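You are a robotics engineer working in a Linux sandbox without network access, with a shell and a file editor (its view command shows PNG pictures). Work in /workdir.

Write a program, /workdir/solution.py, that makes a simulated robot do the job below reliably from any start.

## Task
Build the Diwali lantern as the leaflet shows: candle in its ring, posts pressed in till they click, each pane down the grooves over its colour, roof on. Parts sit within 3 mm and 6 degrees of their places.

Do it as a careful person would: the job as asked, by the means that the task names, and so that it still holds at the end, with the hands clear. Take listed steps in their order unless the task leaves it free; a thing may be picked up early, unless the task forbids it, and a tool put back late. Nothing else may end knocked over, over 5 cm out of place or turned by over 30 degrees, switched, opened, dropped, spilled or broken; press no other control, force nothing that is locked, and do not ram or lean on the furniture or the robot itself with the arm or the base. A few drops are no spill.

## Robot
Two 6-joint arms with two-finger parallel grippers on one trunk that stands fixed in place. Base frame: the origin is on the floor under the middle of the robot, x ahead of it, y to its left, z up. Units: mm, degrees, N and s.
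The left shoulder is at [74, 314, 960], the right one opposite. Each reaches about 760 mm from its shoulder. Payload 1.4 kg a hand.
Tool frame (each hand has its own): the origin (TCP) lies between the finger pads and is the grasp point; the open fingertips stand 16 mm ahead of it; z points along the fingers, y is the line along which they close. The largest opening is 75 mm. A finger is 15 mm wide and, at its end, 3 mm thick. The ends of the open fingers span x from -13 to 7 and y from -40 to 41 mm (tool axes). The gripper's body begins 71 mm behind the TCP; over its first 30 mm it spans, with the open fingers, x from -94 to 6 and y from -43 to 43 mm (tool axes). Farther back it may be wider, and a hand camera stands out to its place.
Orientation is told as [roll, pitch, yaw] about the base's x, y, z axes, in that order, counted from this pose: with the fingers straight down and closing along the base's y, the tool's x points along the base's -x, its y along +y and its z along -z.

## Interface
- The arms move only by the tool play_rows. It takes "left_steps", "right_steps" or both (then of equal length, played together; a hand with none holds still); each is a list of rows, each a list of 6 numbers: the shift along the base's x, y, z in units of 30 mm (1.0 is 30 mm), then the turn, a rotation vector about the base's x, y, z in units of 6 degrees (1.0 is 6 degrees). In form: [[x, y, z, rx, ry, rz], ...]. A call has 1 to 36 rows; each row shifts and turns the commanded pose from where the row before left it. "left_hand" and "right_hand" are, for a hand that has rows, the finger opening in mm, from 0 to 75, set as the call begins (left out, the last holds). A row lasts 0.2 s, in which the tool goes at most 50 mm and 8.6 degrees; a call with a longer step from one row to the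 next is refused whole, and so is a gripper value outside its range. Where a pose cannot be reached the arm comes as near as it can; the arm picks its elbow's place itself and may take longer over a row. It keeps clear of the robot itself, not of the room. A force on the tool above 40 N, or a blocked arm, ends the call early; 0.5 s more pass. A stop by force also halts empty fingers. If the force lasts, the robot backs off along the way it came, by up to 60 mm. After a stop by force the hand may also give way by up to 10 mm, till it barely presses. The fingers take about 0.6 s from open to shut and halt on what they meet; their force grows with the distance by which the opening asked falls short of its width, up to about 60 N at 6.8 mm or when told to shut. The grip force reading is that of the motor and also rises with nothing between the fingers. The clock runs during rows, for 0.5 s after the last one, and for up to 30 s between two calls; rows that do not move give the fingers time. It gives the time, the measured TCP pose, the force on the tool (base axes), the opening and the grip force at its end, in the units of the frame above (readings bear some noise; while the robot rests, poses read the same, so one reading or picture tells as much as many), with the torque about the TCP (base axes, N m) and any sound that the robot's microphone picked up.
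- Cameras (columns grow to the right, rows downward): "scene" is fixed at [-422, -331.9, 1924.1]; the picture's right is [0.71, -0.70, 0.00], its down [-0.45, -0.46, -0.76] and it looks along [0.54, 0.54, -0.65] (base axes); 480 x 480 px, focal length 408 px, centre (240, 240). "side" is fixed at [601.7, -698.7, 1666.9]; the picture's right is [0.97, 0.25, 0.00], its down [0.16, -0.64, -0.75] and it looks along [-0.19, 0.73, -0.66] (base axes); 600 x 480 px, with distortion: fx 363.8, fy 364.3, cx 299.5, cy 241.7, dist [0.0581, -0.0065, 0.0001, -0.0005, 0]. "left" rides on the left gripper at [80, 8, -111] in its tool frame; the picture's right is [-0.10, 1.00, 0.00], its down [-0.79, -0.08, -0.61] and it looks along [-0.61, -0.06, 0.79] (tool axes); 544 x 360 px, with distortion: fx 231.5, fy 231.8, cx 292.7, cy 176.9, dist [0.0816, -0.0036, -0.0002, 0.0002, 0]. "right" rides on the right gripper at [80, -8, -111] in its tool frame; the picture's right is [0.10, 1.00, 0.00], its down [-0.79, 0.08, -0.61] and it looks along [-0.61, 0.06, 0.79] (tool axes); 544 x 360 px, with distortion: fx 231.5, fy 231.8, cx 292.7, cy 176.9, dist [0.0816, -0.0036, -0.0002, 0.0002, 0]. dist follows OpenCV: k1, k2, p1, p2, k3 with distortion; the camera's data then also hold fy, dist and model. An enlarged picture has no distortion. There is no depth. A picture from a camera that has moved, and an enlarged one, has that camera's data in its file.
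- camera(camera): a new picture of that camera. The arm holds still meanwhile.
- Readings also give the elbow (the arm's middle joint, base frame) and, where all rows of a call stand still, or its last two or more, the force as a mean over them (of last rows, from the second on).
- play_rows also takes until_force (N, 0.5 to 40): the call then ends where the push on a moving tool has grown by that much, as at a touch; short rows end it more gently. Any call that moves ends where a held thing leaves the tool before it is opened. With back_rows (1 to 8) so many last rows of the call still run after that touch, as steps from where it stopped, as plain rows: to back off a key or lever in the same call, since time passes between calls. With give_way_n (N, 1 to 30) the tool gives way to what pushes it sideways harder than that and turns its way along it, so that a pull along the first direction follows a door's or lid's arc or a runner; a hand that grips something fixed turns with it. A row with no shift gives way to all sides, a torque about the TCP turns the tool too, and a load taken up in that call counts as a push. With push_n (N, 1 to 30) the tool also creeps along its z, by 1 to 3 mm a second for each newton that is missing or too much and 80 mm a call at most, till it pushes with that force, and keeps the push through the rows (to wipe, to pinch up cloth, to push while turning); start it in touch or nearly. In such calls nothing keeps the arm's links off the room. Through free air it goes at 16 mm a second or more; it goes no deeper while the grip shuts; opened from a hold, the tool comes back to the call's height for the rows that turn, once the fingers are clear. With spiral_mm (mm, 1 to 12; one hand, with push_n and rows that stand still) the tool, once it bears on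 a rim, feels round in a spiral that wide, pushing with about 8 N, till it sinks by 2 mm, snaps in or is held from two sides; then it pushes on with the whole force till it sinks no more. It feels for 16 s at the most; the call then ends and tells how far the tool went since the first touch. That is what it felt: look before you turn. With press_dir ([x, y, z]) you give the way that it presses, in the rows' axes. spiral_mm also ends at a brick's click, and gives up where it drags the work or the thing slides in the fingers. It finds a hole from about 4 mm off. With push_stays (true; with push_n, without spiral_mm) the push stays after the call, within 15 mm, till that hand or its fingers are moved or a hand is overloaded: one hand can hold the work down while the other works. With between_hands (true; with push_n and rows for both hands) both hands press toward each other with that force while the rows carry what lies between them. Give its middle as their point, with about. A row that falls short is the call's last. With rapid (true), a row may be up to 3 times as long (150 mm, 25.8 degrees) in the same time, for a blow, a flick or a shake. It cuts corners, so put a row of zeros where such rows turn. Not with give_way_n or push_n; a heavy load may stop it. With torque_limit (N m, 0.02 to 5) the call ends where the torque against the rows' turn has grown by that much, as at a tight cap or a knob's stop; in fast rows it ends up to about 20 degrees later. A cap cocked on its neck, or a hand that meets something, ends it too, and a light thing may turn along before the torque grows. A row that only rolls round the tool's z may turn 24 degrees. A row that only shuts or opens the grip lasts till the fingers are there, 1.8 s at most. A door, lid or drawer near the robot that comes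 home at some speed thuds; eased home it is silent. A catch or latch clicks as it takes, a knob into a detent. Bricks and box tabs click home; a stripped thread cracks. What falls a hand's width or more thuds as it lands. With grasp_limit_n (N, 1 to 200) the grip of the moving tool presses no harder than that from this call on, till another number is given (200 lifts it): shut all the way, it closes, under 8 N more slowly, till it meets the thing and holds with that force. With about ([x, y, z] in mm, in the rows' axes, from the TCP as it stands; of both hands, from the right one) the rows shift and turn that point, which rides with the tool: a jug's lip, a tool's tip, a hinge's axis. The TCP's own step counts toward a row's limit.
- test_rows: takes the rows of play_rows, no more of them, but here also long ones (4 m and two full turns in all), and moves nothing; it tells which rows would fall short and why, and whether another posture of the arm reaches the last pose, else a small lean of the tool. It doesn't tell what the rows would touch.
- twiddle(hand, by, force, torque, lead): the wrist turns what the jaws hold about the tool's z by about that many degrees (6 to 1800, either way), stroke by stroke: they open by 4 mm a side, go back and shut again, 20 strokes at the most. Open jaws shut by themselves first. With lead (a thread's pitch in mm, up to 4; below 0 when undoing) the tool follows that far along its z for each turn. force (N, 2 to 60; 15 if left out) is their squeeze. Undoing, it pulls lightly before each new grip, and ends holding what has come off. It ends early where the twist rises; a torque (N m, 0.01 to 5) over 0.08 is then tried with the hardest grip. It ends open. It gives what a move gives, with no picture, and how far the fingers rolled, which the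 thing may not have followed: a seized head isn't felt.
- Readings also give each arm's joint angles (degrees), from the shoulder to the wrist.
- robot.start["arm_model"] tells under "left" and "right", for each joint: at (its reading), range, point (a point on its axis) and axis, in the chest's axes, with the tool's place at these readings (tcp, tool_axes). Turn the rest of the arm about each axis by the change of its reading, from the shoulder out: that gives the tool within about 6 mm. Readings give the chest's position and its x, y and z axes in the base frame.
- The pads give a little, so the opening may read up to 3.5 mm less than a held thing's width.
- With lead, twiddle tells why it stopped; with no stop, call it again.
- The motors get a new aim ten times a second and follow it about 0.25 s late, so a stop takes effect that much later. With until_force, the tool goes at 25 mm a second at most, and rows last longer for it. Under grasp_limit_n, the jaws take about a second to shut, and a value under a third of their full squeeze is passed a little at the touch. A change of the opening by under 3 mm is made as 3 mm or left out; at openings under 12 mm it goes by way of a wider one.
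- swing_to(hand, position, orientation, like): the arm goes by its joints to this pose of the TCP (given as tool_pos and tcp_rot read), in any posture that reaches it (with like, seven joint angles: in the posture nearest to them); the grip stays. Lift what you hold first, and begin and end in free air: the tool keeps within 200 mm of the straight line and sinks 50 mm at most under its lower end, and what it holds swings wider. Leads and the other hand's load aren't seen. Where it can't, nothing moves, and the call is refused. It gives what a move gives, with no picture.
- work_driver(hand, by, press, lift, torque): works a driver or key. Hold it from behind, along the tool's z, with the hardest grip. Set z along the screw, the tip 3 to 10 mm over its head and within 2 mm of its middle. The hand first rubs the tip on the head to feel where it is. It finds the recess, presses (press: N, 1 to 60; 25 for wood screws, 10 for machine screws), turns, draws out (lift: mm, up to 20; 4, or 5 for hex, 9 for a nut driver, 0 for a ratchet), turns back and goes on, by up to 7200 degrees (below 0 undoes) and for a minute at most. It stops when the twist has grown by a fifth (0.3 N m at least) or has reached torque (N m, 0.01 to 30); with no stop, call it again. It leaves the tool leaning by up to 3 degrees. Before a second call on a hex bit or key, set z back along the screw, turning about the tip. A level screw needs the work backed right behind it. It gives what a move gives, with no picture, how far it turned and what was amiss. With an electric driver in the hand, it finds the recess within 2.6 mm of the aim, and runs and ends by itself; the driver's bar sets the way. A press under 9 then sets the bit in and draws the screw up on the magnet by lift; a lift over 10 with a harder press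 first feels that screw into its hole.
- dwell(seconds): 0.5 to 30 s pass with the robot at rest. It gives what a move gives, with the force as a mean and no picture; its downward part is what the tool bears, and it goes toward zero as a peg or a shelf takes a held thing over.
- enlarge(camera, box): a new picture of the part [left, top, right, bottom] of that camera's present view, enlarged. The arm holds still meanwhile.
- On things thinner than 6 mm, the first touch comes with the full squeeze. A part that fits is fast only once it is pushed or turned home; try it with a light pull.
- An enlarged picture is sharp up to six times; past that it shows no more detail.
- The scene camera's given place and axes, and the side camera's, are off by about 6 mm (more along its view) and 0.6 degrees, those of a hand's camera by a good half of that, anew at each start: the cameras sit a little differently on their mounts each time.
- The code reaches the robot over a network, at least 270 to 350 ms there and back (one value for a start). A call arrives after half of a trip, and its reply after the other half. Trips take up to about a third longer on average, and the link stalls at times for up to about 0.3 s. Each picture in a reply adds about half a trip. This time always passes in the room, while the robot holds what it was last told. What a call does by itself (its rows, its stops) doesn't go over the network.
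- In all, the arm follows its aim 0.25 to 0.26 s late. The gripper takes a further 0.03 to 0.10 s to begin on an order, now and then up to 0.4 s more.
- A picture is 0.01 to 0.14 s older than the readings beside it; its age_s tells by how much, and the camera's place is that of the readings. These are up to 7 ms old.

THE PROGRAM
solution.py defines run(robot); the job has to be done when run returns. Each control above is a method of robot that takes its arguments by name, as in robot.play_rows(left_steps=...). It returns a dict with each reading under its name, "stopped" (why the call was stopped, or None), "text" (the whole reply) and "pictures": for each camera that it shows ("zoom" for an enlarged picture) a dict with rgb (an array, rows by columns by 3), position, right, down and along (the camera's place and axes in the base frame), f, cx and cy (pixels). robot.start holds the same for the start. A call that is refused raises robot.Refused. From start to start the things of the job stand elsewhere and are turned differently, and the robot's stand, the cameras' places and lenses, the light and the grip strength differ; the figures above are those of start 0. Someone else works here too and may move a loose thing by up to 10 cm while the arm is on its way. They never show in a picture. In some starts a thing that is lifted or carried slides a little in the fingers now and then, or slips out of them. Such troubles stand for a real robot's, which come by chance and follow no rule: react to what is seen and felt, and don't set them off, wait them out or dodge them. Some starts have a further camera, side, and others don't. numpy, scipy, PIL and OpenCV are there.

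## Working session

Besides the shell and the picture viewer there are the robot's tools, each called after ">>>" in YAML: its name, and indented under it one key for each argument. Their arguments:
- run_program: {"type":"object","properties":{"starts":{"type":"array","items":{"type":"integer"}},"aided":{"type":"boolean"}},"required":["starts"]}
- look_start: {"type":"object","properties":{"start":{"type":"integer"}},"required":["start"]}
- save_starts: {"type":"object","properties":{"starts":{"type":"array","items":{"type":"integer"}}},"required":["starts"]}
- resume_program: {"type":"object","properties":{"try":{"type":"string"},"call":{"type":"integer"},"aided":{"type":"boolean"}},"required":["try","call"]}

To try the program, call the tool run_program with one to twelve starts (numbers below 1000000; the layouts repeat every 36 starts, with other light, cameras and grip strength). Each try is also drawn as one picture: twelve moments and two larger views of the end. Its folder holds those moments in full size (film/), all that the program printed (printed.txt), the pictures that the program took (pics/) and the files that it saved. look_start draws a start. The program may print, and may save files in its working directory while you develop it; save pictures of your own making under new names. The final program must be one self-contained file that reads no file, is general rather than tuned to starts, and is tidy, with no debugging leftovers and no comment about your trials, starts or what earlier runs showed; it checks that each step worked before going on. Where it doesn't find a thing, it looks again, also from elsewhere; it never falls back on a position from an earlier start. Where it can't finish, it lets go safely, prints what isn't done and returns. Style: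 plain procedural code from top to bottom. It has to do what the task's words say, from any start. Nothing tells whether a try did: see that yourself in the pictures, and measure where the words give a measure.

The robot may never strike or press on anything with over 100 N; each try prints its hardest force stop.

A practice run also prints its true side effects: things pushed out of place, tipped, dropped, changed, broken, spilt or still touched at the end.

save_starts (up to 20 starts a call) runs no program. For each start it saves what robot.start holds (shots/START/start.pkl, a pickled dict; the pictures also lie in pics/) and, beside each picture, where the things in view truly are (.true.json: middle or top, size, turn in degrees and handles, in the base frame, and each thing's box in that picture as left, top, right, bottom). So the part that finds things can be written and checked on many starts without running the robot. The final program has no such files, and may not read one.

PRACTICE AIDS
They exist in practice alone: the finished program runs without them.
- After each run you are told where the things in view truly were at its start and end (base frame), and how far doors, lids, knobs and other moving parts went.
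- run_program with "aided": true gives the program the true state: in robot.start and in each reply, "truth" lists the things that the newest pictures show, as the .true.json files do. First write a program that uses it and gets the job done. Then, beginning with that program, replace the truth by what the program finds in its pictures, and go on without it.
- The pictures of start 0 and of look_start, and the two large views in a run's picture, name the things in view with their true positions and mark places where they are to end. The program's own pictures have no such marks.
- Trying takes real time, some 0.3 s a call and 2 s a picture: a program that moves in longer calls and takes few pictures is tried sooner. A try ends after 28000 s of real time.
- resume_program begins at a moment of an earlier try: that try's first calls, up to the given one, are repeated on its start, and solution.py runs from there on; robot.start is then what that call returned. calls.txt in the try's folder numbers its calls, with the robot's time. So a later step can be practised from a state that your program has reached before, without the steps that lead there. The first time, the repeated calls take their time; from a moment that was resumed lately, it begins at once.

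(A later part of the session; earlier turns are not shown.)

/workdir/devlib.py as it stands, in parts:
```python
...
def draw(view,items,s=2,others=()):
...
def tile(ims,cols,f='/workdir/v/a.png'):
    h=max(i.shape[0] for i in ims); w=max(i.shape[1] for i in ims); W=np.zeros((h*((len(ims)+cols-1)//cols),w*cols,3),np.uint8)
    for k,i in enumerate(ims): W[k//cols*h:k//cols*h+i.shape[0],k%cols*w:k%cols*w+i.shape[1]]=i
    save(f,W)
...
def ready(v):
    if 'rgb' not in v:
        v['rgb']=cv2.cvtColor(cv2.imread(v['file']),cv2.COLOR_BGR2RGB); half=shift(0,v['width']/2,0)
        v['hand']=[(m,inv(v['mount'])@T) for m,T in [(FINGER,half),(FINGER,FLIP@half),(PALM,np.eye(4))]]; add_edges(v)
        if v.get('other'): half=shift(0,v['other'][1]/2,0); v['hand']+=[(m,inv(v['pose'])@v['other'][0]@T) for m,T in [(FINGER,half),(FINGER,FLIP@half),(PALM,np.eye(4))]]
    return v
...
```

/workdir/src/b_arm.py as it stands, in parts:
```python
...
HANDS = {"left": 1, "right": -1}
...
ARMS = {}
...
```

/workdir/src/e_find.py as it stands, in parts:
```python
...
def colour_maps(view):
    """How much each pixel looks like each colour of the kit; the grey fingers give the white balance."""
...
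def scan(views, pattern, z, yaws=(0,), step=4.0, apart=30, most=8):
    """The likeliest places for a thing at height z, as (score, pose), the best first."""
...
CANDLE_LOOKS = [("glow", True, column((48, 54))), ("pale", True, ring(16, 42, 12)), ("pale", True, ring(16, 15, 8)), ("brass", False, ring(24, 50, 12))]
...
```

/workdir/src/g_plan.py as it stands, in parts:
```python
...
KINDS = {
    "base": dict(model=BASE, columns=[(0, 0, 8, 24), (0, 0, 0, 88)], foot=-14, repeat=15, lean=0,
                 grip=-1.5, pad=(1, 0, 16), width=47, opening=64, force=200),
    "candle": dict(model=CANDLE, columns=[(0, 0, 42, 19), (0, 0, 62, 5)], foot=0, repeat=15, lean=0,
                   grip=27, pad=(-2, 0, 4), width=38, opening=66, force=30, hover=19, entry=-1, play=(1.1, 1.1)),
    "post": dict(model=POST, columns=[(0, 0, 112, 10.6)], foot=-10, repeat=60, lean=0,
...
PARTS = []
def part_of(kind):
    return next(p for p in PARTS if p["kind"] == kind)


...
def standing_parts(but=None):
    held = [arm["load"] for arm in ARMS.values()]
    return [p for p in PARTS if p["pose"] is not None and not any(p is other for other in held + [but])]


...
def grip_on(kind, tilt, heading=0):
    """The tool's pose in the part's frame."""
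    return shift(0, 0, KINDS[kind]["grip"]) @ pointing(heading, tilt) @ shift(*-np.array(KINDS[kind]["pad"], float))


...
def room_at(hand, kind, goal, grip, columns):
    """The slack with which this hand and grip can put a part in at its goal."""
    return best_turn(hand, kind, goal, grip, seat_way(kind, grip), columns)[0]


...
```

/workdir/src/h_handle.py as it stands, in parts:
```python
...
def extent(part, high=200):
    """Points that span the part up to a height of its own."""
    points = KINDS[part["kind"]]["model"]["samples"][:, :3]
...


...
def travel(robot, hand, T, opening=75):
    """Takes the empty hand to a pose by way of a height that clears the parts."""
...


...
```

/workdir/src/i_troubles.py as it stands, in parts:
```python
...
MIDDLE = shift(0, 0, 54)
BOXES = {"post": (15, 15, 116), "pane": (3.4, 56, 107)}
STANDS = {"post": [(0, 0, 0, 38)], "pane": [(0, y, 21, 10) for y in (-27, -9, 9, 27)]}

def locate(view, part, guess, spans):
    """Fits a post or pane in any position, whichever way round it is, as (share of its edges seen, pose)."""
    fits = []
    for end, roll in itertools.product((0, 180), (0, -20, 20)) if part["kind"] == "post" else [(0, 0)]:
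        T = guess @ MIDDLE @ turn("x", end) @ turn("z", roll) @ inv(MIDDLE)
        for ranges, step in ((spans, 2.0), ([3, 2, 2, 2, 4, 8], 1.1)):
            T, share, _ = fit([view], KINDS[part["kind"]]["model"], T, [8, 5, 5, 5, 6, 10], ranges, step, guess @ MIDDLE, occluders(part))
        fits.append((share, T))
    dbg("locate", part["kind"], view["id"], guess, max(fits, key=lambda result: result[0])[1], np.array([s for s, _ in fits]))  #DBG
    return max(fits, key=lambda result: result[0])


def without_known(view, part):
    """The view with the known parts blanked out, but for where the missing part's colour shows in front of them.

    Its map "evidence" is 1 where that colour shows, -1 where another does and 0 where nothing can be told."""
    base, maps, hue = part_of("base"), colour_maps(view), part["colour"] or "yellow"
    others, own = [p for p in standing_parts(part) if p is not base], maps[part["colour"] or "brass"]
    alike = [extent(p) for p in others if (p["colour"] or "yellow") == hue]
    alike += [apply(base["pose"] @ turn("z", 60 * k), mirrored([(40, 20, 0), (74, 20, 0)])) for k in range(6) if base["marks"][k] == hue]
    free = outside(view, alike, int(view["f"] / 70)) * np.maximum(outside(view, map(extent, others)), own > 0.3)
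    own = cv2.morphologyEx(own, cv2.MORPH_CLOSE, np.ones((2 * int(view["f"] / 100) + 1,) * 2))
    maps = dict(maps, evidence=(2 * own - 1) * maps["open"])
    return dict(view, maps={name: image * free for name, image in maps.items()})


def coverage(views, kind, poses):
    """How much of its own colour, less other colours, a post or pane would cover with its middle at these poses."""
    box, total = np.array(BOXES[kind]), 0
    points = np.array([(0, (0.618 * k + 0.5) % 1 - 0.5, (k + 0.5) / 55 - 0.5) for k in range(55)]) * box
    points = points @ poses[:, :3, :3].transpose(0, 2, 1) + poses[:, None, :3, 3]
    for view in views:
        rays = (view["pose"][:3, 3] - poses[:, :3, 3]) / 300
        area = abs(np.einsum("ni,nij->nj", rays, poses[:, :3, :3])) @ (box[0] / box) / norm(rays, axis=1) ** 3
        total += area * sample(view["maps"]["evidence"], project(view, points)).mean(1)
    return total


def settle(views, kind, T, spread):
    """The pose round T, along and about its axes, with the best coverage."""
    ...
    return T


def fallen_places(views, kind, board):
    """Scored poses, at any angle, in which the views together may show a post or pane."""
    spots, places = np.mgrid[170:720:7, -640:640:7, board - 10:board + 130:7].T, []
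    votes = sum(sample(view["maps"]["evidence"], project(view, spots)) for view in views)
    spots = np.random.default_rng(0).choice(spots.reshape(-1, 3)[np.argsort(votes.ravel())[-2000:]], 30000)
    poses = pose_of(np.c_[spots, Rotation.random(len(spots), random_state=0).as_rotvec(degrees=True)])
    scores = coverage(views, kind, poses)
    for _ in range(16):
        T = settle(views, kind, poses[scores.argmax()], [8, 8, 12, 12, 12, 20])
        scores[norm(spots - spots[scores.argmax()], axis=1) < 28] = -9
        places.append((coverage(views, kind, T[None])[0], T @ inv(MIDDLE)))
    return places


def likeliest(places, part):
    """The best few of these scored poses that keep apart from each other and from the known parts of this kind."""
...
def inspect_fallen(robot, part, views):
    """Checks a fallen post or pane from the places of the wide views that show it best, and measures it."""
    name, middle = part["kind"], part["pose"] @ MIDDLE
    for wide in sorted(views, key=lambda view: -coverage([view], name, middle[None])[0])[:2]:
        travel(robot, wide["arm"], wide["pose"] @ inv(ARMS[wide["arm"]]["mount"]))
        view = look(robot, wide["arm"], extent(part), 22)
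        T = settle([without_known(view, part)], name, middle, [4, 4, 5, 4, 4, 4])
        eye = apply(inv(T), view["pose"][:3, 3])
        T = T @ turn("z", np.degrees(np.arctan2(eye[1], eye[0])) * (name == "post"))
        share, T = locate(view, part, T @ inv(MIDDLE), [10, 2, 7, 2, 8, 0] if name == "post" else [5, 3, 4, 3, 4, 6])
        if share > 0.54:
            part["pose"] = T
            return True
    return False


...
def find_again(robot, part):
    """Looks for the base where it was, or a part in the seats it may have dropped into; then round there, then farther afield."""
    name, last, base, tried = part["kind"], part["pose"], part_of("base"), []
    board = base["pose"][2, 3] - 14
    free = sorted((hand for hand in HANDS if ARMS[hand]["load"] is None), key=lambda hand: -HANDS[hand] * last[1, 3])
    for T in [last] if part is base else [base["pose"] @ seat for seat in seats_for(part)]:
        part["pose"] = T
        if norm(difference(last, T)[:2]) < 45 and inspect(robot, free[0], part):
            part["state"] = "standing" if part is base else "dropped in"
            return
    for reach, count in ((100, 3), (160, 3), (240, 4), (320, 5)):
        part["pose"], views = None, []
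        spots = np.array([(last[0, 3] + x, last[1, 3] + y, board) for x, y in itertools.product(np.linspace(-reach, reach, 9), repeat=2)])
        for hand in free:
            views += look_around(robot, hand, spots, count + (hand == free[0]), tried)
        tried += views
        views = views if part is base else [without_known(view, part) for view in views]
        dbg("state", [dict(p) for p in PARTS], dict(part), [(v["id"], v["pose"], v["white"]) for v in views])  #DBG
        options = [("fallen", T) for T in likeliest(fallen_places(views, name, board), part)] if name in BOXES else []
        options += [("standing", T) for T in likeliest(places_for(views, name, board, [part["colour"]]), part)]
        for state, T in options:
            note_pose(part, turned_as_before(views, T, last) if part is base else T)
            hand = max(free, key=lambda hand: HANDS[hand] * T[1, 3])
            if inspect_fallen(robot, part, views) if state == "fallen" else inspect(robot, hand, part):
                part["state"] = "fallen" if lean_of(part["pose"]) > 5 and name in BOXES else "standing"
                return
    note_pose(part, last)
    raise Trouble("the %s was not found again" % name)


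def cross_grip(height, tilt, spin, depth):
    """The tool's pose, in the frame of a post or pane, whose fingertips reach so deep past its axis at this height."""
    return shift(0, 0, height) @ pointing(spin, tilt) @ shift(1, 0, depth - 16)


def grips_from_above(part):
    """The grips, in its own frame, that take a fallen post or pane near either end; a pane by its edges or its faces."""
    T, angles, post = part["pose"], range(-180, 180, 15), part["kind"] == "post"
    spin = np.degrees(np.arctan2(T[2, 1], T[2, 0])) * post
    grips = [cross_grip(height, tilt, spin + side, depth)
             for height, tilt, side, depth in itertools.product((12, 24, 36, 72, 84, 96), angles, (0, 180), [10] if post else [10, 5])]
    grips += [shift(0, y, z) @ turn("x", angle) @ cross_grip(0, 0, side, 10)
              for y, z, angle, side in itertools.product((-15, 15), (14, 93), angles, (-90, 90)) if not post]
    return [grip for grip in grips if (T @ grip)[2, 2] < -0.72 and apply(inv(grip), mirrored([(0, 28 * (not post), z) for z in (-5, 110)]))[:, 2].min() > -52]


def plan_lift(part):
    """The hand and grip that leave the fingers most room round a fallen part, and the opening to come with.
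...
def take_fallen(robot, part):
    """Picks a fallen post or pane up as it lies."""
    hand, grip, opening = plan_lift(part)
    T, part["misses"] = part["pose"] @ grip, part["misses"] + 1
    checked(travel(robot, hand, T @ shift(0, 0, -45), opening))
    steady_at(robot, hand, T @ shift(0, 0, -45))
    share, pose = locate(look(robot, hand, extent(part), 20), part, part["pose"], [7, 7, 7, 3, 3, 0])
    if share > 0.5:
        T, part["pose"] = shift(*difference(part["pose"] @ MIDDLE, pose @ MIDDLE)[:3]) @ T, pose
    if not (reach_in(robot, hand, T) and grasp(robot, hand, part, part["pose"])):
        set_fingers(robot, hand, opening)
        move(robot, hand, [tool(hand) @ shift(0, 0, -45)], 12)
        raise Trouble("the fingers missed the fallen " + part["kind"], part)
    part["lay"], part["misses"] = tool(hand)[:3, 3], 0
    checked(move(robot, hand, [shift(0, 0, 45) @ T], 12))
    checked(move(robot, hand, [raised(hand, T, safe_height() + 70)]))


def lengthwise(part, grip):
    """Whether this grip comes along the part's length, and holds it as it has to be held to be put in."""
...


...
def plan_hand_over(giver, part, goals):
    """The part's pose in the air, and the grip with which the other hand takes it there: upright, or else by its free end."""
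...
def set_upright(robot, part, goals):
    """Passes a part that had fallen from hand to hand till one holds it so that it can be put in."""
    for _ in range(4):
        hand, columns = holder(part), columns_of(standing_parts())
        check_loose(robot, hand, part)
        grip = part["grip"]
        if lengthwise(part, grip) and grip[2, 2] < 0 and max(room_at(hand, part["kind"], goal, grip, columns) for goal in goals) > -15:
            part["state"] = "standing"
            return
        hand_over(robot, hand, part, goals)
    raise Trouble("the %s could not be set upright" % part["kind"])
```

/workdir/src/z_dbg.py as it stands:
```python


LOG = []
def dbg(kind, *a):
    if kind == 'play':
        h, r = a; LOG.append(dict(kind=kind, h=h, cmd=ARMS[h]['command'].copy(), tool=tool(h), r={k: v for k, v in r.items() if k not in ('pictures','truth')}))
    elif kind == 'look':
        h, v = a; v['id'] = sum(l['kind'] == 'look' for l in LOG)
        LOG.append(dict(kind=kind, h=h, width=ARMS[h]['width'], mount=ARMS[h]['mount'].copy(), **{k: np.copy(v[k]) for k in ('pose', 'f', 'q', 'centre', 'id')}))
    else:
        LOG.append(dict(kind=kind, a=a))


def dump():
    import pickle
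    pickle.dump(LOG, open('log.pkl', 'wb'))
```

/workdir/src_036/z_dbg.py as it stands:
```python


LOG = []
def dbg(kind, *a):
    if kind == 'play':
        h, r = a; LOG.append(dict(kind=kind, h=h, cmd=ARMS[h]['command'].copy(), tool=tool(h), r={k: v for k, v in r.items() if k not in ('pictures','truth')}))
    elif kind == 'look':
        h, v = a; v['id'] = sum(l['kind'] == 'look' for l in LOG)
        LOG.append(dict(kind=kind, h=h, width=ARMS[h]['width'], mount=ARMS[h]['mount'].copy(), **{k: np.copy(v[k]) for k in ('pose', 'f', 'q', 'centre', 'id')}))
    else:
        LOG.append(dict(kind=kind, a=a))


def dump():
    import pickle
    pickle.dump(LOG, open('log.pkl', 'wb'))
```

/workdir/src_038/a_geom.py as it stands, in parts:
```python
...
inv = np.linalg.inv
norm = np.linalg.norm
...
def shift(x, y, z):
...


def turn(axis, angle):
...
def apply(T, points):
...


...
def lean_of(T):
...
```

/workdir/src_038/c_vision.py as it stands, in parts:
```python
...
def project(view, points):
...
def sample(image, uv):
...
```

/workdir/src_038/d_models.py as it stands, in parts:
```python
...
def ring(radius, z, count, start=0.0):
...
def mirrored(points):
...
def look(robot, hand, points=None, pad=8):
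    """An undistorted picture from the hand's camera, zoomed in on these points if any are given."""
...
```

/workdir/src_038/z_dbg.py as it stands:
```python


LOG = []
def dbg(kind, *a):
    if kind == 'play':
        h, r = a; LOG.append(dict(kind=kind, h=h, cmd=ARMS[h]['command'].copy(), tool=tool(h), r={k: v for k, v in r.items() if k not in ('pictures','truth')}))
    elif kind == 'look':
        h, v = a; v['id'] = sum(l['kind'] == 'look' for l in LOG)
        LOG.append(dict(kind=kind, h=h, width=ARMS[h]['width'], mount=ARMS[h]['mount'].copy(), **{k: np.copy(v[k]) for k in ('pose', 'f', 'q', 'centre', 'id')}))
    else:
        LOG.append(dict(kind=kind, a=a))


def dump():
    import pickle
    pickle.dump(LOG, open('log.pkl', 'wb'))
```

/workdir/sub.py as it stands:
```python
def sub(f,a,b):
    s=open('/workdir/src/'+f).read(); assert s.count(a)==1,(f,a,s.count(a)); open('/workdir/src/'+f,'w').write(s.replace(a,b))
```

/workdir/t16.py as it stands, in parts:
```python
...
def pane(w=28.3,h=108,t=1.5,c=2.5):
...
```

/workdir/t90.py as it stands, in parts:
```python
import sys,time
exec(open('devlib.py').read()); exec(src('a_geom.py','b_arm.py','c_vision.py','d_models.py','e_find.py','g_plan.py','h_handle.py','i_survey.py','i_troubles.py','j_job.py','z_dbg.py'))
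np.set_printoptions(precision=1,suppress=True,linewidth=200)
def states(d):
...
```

View /workdir/v/a.png

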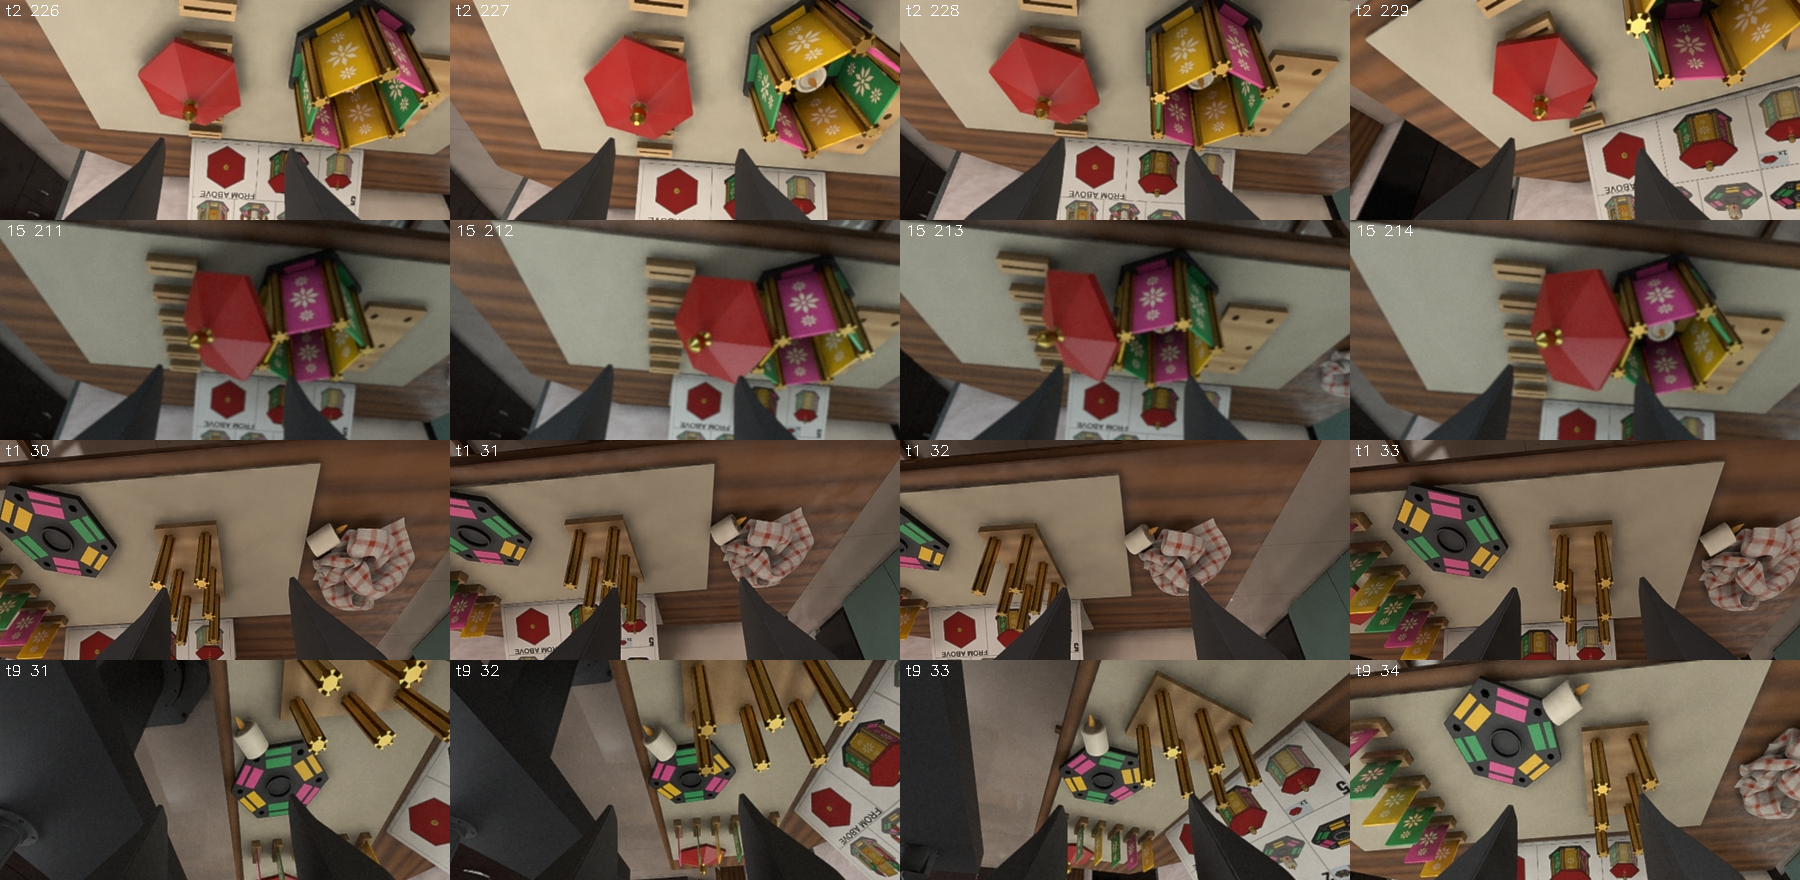

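```bash
cd /workdir; cp -r src src_042; python - <<'E'
from sub import sub
f='i_troubles.py'
sub(f,'''BOXES = {"post": (15, 15, 116), "pane": (3.4, 56, 107)}
''','''SHEET = np.array([(0, (0.618 * k + 0.5) % 1 - 0.5, (k + 0.5) / 55 - 0.5) for k in range(55)])
LYING = shift(0, 0, 19) @ turn("y", 90) @ inv(MIDDLE)

# Points, from its middle, on the coloured surface of a part, and how large it looks along each of its axes.
SURFACES = {"post": (SHEET * (0, 15, 116), (1, 1, 0.13)), "pane": (SHEET * (0, 56, 107), (1, 0.06, 0.03)),
            "roof": (np.vstack([ring(72, -52, 12), ring(72, -41, 18), ring(50, -30, 12), ring(26, -19, 6)]), (0.3, 0.3, 1.5))}

# Turns about its middle that its colours leave open, and how far a fit of its edges has to search from each.
DOUBTS = {"post": ([turn("x", end) @ turn("z", roll) for end in (0, 180) for roll in (0, -20, 20)], [10, 2, 7, 2, 8, 0]),
          "pane": ([np.eye(4)], [5, 3, 4, 3, 4, 6]),
          "roof": ([turn("z", angle) for angle in range(0, 60, 10)], [6, 6, 4, 6, 6, 0]),
          "candle": ([turn("x", angle) for angle in range(0, 360, 20)], [6, 12, 12, 8, 0, 0])}
''')
sub(f,'''    """Fits a post or pane in any position, whichever way round it is, as (share of its edges seen, pose)."""
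    fits = []
    for end, roll in itertools.product((0, 180), (0, -20, 20)) if part["kind"] == "post" else [(0, 0)]:
        T = guess @ MIDDLE @ turn("x", end) @ turn("z", roll) @ inv(MIDDLE)
''','''    """Fits a part in any position, whichever way round it is, as (share of its edges seen, pose)."""
    fits = []
    for way in DOUBTS[part["kind"]][0]:
        T = guess @ MIDDLE @ way @ inv(MIDDLE)
''')
sub(f,'''    base, maps, hue = part_of("base"), colour_maps(view), part["colour"] or "yellow"
    others, own = [p for p in standing_parts(part) if p is not base], maps[part["colour"] or "brass"]
''','''    base, maps, colour = part_of("base"), colour_maps(view), "red" if part["kind"] == "roof" else part["colour"]
    others, own, hue = [p for p in standing_parts(part) if p is not base], maps[colour or "brass"], colour or "yellow"
''')
sub(f,'''a post or pane would cover with its middle at these poses."""
    box, total = np.array(BOXES[kind]), 0
    points = np.array([(0, (0.618 * k + 0.5) % 1 - 0.5, (k + 0.5) / 55 - 0.5) for k in range(55)]) * box
''','''a part would cover with its middle at these poses."""
    (points, faces), total = SURFACES[kind], 0
''')
sub(f,'@ (box[0] / box) / norm','@ faces / norm')
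sub(f,'''may show a post or pane."""
''','''may show a part of this kind."""
    if kind == "candle":
        looks = [(colour, wanted, apply(LYING, points)) for colour, wanted, points in CANDLE_LOOKS]
        return [(score, T @ LYING) for score, T in scan(views, looks, board - 4, range(0, 360, 30), 3.0, 30, 3)]
''')
sub(f,'''    """Checks a fallen post or pane from the places of the wide views that show it best, and measures it."""
    name, middle = part["kind"], part["pose"] @ MIDDLE
    for wide in sorted(views, key=lambda view: -coverage([view], name, middle[None])[0])[:2]:
        travel(robot, wide["arm"], wide["pose"] @ inv(ARMS[wide["arm"]]["mount"]))
        view = look(robot, wide["arm"], extent(part), 22)
        T = settle([without_known(view, part)], name, middle, [4, 4, 5, 4, 4, 4])
        eye = apply(inv(T), view["pose"][:3, 3])
        T = T @ turn("z", np.degrees(np.arctan2(eye[1], eye[0])) * (name == "post"))
        share, T = locate(view, part, T @ inv(MIDDLE), [10, 2, 7, 2, 8, 0] if name == "post" else [5, 3, 4, 3, 4, 6])
''','''    """Checks a fallen part from the places of the wide views that show it best, and measures it."""
    name, middle = part["kind"], part["pose"] @ MIDDLE

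    def shown(view):
        if name in SURFACES:
            return coverage([view], name, middle[None])[0]
        return sample(view["maps"]["open"], project(view, extent(part))).mean() / norm(view["pose"][:3, 3] - middle[:3, 3])

    for wide in sorted(views, key=shown, reverse=True)[:2]:
        travel(robot, wide["arm"], wide["pose"] @ inv(ARMS[wide["arm"]]["mount"]))
        view = look(robot, wide["arm"], extent(part), 22)
        T = settle([without_known(view, part)], name, middle, [4, 4, 5, 4, 4, 4]) if name in SURFACES else middle
        eye = apply(inv(T), view["pose"][:3, 3])
        T = T @ turn("z", np.degrees(np.arctan2(eye[1], eye[0])) * (name == "post"))
        share, T = locate(view, part, T @ inv(MIDDLE), DOUBTS[name][1])
''')
sub(f,'''part)] if name in BOXES else []
''','''part)] if part is not base else []
''')
sub(f,'''"fallen" if lean_of(part["pose"]) > 5 and name in BOXES else''','''"fallen" if lean_of(part["pose"]) > 5 and part is not base else''')
sub(f,'''    """The grips, in its own frame, that take a fallen post or pane near either end; a pane by its edges or its faces."""
    T, angles, post = part["pose"], range(-180, 180, 15), part["kind"] == "post"
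    spin = np.degrees(np.arctan2(T[2, 1], T[2, 0])) * post
    grips = [cross_grip(height, tilt, spin + side, depth)
             for height, tilt, side, depth in itertools.product((12, 24, 36, 72, 84, 96), angles, (0, 180), [10] if post else [10, 5])]
    grips += [shift(0, y, z) @ turn("x", angle) @ cross_grip(0, 0, side, 10)
              for y, z, angle, side in itertools.product((-15, 15), (14, 93), angles, (-90, 90)) if not post]
    return [grip for grip in grips if (T @ grip)[2, 2] < -0.72 and apply(inv(grip), mirrored([(0, 28 * (not post), z) for z in (-5, 110)]))[:, 2].min() > -52]
''','''    """The grips, in its own frame, that take a fallen part: the roof by its knob, the others near an end, a pane also by its faces."""
    name, T, angles = part["kind"], part["pose"], range(-180, 180, 15)
    spin = 0 if name == "pane" else np.degrees(np.arctan2(T[2, 1], T[2, 0]))
    heights, depths = [10] if name == "candle" else (12, 24, 36, 72, 84, 96), (10, 5) if name == "pane" else [10]
    if name == "roof":
        grips = [grip_on(name, tilt, angle) for tilt, angle in itertools.product((15, 30, 45), angles)]
    else:
        grips = [cross_grip(height, tilt, spin + side, depth) for height, tilt, side, depth in itertools.product(heights, angles, (0, 180), depths)]
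    if name == "pane":
        grips += [shift(0, y, z) @ turn("x", angle) @ cross_grip(0, 0, side, 10)
                  for y, z, angle, side in itertools.product((-15, 15), (14, 93), angles, (-90, 90))]
    points = KINDS[name]["model"]["samples"][:, :3]
    return [grip for grip in grips if (T @ grip)[2, 2] < -0.72 and apply(inv(grip), points)[:, 2].min() > -52]
''')
sub(f,'"""Picks a fallen post or pane up as it lies."""','"""Picks a fallen part up as it lies."""')
sub(f,'''        if lengthwise(part, grip) and grip[2, 2] < 0 and max(room_at(hand, part["kind"], goal, grip, columns) for goal in goals) > -15:
''','''        room = max(room_at(hand, part["kind"], goal, grip, columns) for goal in goals)
        if part["kind"] == "roof" or lengthwise(part, grip) and grip[2, 2] < 0 and room > -15:
''')
sub(f,'''"""The tool's pose, in the frame of a post or pane, whose''','''"""The tool's pose, in a part's frame, whose''')
E
cat > t94.py <<'E'
exec(open('t90.py').read().split("if __name__")[0])
for h,s in HANDS.items(): ARMS[h]=dict(offset=np.zeros(6),load=None,width=75)
ims=[]
for d,k in (('runs/041_start2',-4),('runs/041_start15',-4),('runs/040_start1',0),('runs/040_start9',0)):
    V,S=states(d); n,parts,part,vs=S[k]; PARTS[:]=parts; part=next(p for p in PARTS if p['pose'] is None); name=part['kind']
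    raw=[dict(ready(V[i]),pose=pose,white=w) for i,pose,w in vs]; views=[without_known(v,part) for v in raw]
    t0=time.time(); P=fallen_places(views,name,parts[0]['pose'][2,3]-14); R=likeliest(P,part)
    print(d,['%.2f'%s for s,_ in sorted(P,key=lambda p:-p[0])[:5]],[(apply(T,(0,0,37 if name=='roof' else 31)).round().tolist(),round(lean_of(T))) for T in R],'%.0f s'%(time.time()-t0))
    part['pose']=R[0]; middle=R[0]@MIDDLE
    for v,w in list(zip(raw,views))[:3]:
        t0=time.time(); T=settle([w],name,middle,[4,4,5,4,4,4]) if name in SURFACES else middle
        share,T=locate(v,part,T@inv(MIDDLE),DOUBTS[name][1]); print('  %.2f'%share,apply(T,(0,0,37 if name=='roof' else 31)),lean_of(T).round(),'%.0f s'%(time.time()-t0))
        uv=project(v,T[:3,3][None]+(0,0,20))[0].astype(int)*2; im=np.pad(draw(v,[(KINDS[name]['model'],T)]),((200,200),(200,200),(0,0))); ims.append(im[uv[1]+60:uv[1]+340,uv[0]+50:uv[0]+350])
    part['pose']=T
    try:
        hand,grip,op=plan_lift(part); print('  lift',hand,'%.1f'%LOG[-1]['a'][1],grip[:3,3],grip[:3,2]*100,(T@grip)[:3,2]*100)
        if name=='candle':
            part['grip']=grip; ARMS[hand]['load']=part; pose,g=plan_hand_over(hand,part,[parts[0]['pose']]); print('  pass',LOG[-1]['a'][1:3],g[:3,3],g[:3,2]*100); ARMS[hand]['load']=None
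    except Trouble as t: print(t)
tile(ims,6)
E
python t94.py
```

```text
runs/041_start2 ['4.12', '4.11', '4.10', '4.08', '4.08'] [([411.0, -260.0, 811.0], 1), ([407.0, -258.0, 754.0], 174), ([395.0, -250.0, 765.0], 79)] 2 s
  0.67 [ 415.7 -261.6  807.2] 1.0 4 s
  0.69 [ 413.2 -262.3  807.5] 0.0 4 s
  0.62 [ 414.8 -261.1  809.1] 0.0 4 s
  lift right 26.6 [ 1.9  3.2 64.2] [-12.9 -22.4 -96.6] [ -6.3  25.  -96.6]
runs/041_start15 ['3.98', '3.93', '3.92', '3.90', '3.89'] [([445.0, -227.0, 847.0], 43), ([438.0, -201.0, 858.0], 31), ([433.0, -175.0, 866.0], 26)] 1 s
  0.55 [ 447.4 -231.   848.6] 45.0 4 s
  0.61 [ 446.1 -233.1  848.8] 45.0 4 s
  0.54 [ 451.4 -230.1  846.1] 45.0 4 s
  lift right 26.5 [-2.6 -4.5 63.1] [ 25.   43.3 -86.6] [ 18.2  20.9 -96.1]
runs/040_start1 ['0.35', '0.32', '0.23'] [([442.0, 498.0, 770.0], 90), ([356.0, -296.0, 770.0], 90), ([401.0, -302.0, 770.0], 90)] 2 s
  0.86 [441.4 502.1 765.8] 90.0 3 s
  0.60 [441.1 504.1 764.3] 88.0 3 s
  0.65 [441.6 504.  764. ] 89.0 3 s
  lift left 27.0 [-6. -0. 11.] [100.    0.6  -0. ] [  -1.3    1.7 -100. ]
  pass (93, np.float64(12.622656098031685)) [ 3.5 -0.  29.8] [-42.3   0.  -90.6]
runs/040_start9 ['0.45', '0.41', '0.34'] [([326.0, 103.0, 769.0], 90), ([273.0, -523.0, 769.0], 90), ([273.0, -493.0, 769.0], 90)] 2 s
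  0.68 [324.6  61.5 770.8] 88.0 3 s
  0.71 [324.4  62.5 772.7] 87.0 3 s
  0.71 [325.1  61.4 771.7] 87.0 3 s
  lift right 22.9 [-6.   0.1  9. ] [100.   -1.6  -0. ] [ -2.5   4.6 -99.9]
  pass (166, np.float64(0.024445628466699176)) [ 1.9  3.2 29.5] [-25.  -43.3 -86.6]
```

View /workdir/v/a.png

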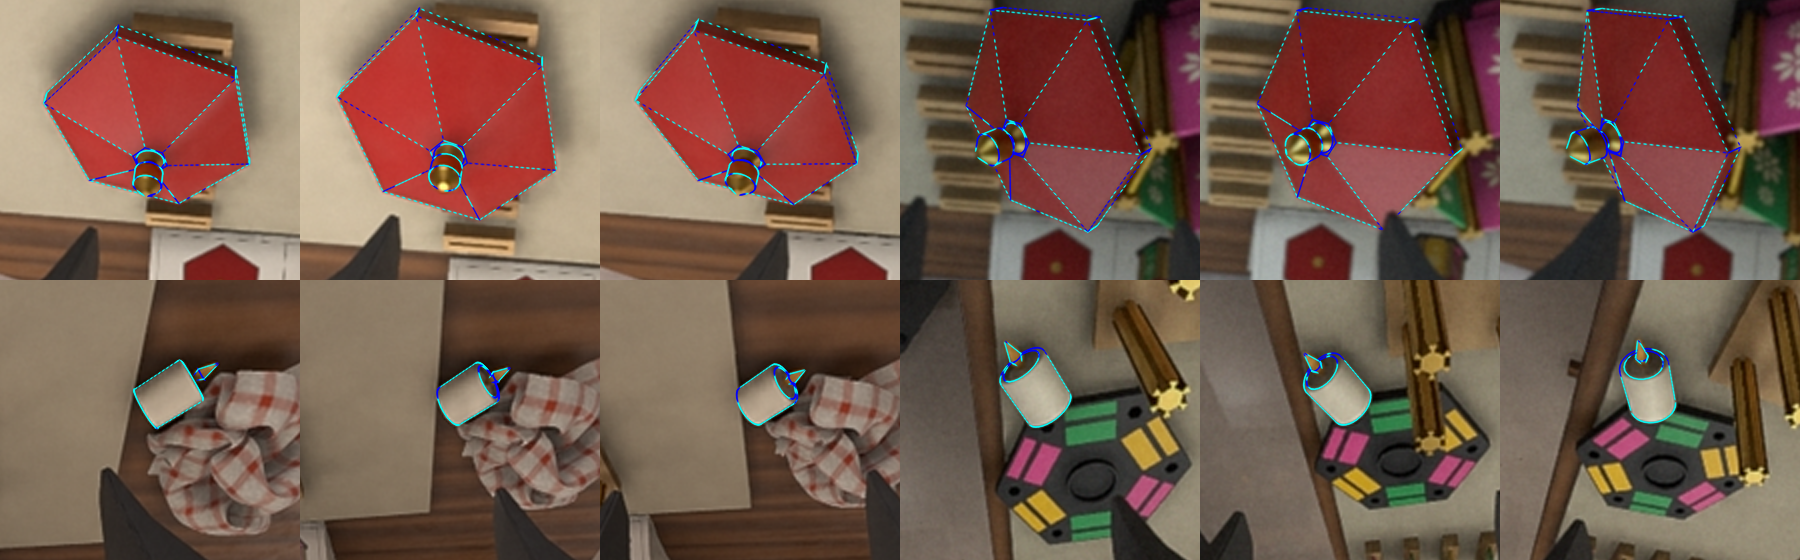

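```bash
cd /workdir && ls && cat mk.sh && wc -l src/*.py && cat px4.py
```

```text
basefit.py
dev.py
devlib.py
good_028.py
good_031.py
kin.py
lay.py
lib0.py
lib1.py
lib2.py
mk.sh
mont.py
new1.py
new2.py
p1.py
p2.py
p3.py
p4.py
p5.py
pics
probe_hand.py
probe_pics.py
probe_zoom.py
px.py
px.tmp
px2.py
px3.py
px4.py
runs
shots
show.py
solution.py
src
src_036
src_038
src_042
src_old1
start0
sub.py
t1.py
t10.py
t11.py
t12.py
t13.py
t14.py
t15.py
t16.py
t17.py
t18.py
t19.py
t2.py
t20.py
t21.py
t22.py
t23.py
t24.py
t25.py
t26.py
t27.py
t28.py
t29.py
t3.py
t30.py
t31.py
t32.py
t33.py
t34.py
t4.py
t40.py
t41.py
t42.py
t43.py
t44.py
t45.py
t46.py
t47.py
t48.py
t49.py
t5.py
t50.py
t51.py
t52.py
t53.py
t54.py
t55.py
t56.py
t57.py
t58.py
t6.py
t60.py
t61.py
t62.py
t63.py
t64.py
t65.py
t66.py
t67.py
t68.py
t69.py
t7.py
t70.py
t71.py
t72.py
t73.py
t74.py
t75.py
t76.py
t77.py
t78.py
t79.py
t8.py
t80.py
t81.py
t82.py
t83.py
t84.py
t85.py
t86.py
t87.py
t88.py
t89.py
t9.py
t90.py
t91.py
t92.py
t93.py
t94.py
v
#!/bin/bash
cd /workdir; cat src/[a-j]_*.py $1 src/z_dbg.py > solution.py; python -c "import solution" && wc -l solution.py
   76 src/a_geom.py
  186 src/b_arm.py
  195 src/c_vision.py
   98 src/d_models.py
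  181 src/e_find.py
   44 src/f_calib.py
  159 src/g_plan.py
  343 src/h_handle.py
  148 src/i_survey.py
  293 src/i_troubles.py
  122 src/j_job.py
   16 src/z_dbg.py
 1861 total
_pick_up, _put_in, _take = pick_up, put_in, take
RNG = []
def fake(part):
    rng = RNG[0]; a, r = rng.uniform(0, 6.28), rng.uniform(30, 100)
    note_pose(part, shift(r * np.cos(a), r * np.sin(a), 0) @ part['pose'] @ turn('z', rng.uniform(-25, 25))); print('faked', part['kind'], round(r))
def put_in(robot, hand, part, seat):
    if not part.get('faked') and RNG[0].random() < FAKE_BASE.get(part['kind'], 0):
        part['faked'] = True; fake(part_of('base'))
        hand = holder(part)
    _put_in(robot, hand, part, seat)
def pick_up(robot, part, seat):
    if not part.get('moved') and RNG[0].random() < FAKE.get(part['kind'], 0):
        part['moved'] = True; fake(part)
    _pick_up(robot, part, seat)
    hand, rng = holder(part), RNG[0]
    if not part.get("dropped") and rng.random() < DROP.get(part["kind"], 0):
        part["dropped"] = True
        T = tool(hand); s = rng.uniform(0, 0.8) * (rng.random() < .7); d = (part_of('base')['pose'] @ seat)[:2, 3] - T[:2, 3]
        move(robot, hand, [shift(*(d * s), -5) @ T])
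        set_fingers(robot, hand, 75); print(part['kind'], 'let fall at', tool(hand)[:3, 3].round())
        raise Trouble('let fall')

def run(robot):
    wake(robot)
    RNG.append(np.random.default_rng(int(abs(robot.start['left_tool_pos'][0]) * 10)))
    try:
        survey(robot)
        persist(robot, centre_base)
        for kind in ("candle", "post", "pane", "roof"):
            for part in sorted((p for p in PARTS if p["kind"] == kind), key=lambda p: p["pose"][0, 3] - 0.3 * p["pose"][1, 3]):
                try:
                    persist(robot, fit_part, part)
                    if part.get('dropped'): print('RECOVERED', kind)
                except Trouble as t:
                    print('FAILED', kind, t.args[0]); dbg('failed')
                    for hand in HANDS:
                        if ARMS[hand]['load'] is not None: put_back(robot, hand)
                    return
            if kind == LAST: break
    finally:
        dump()
DROP = {'roof': 1}
LAST = 'roof'
FAKE = {'roof': 1, 'candle': 1}
FAKE_BASE = {'candle': 0.7, 'post': 0.15, 'pane': 0.15, 'roof': 0.3}
```

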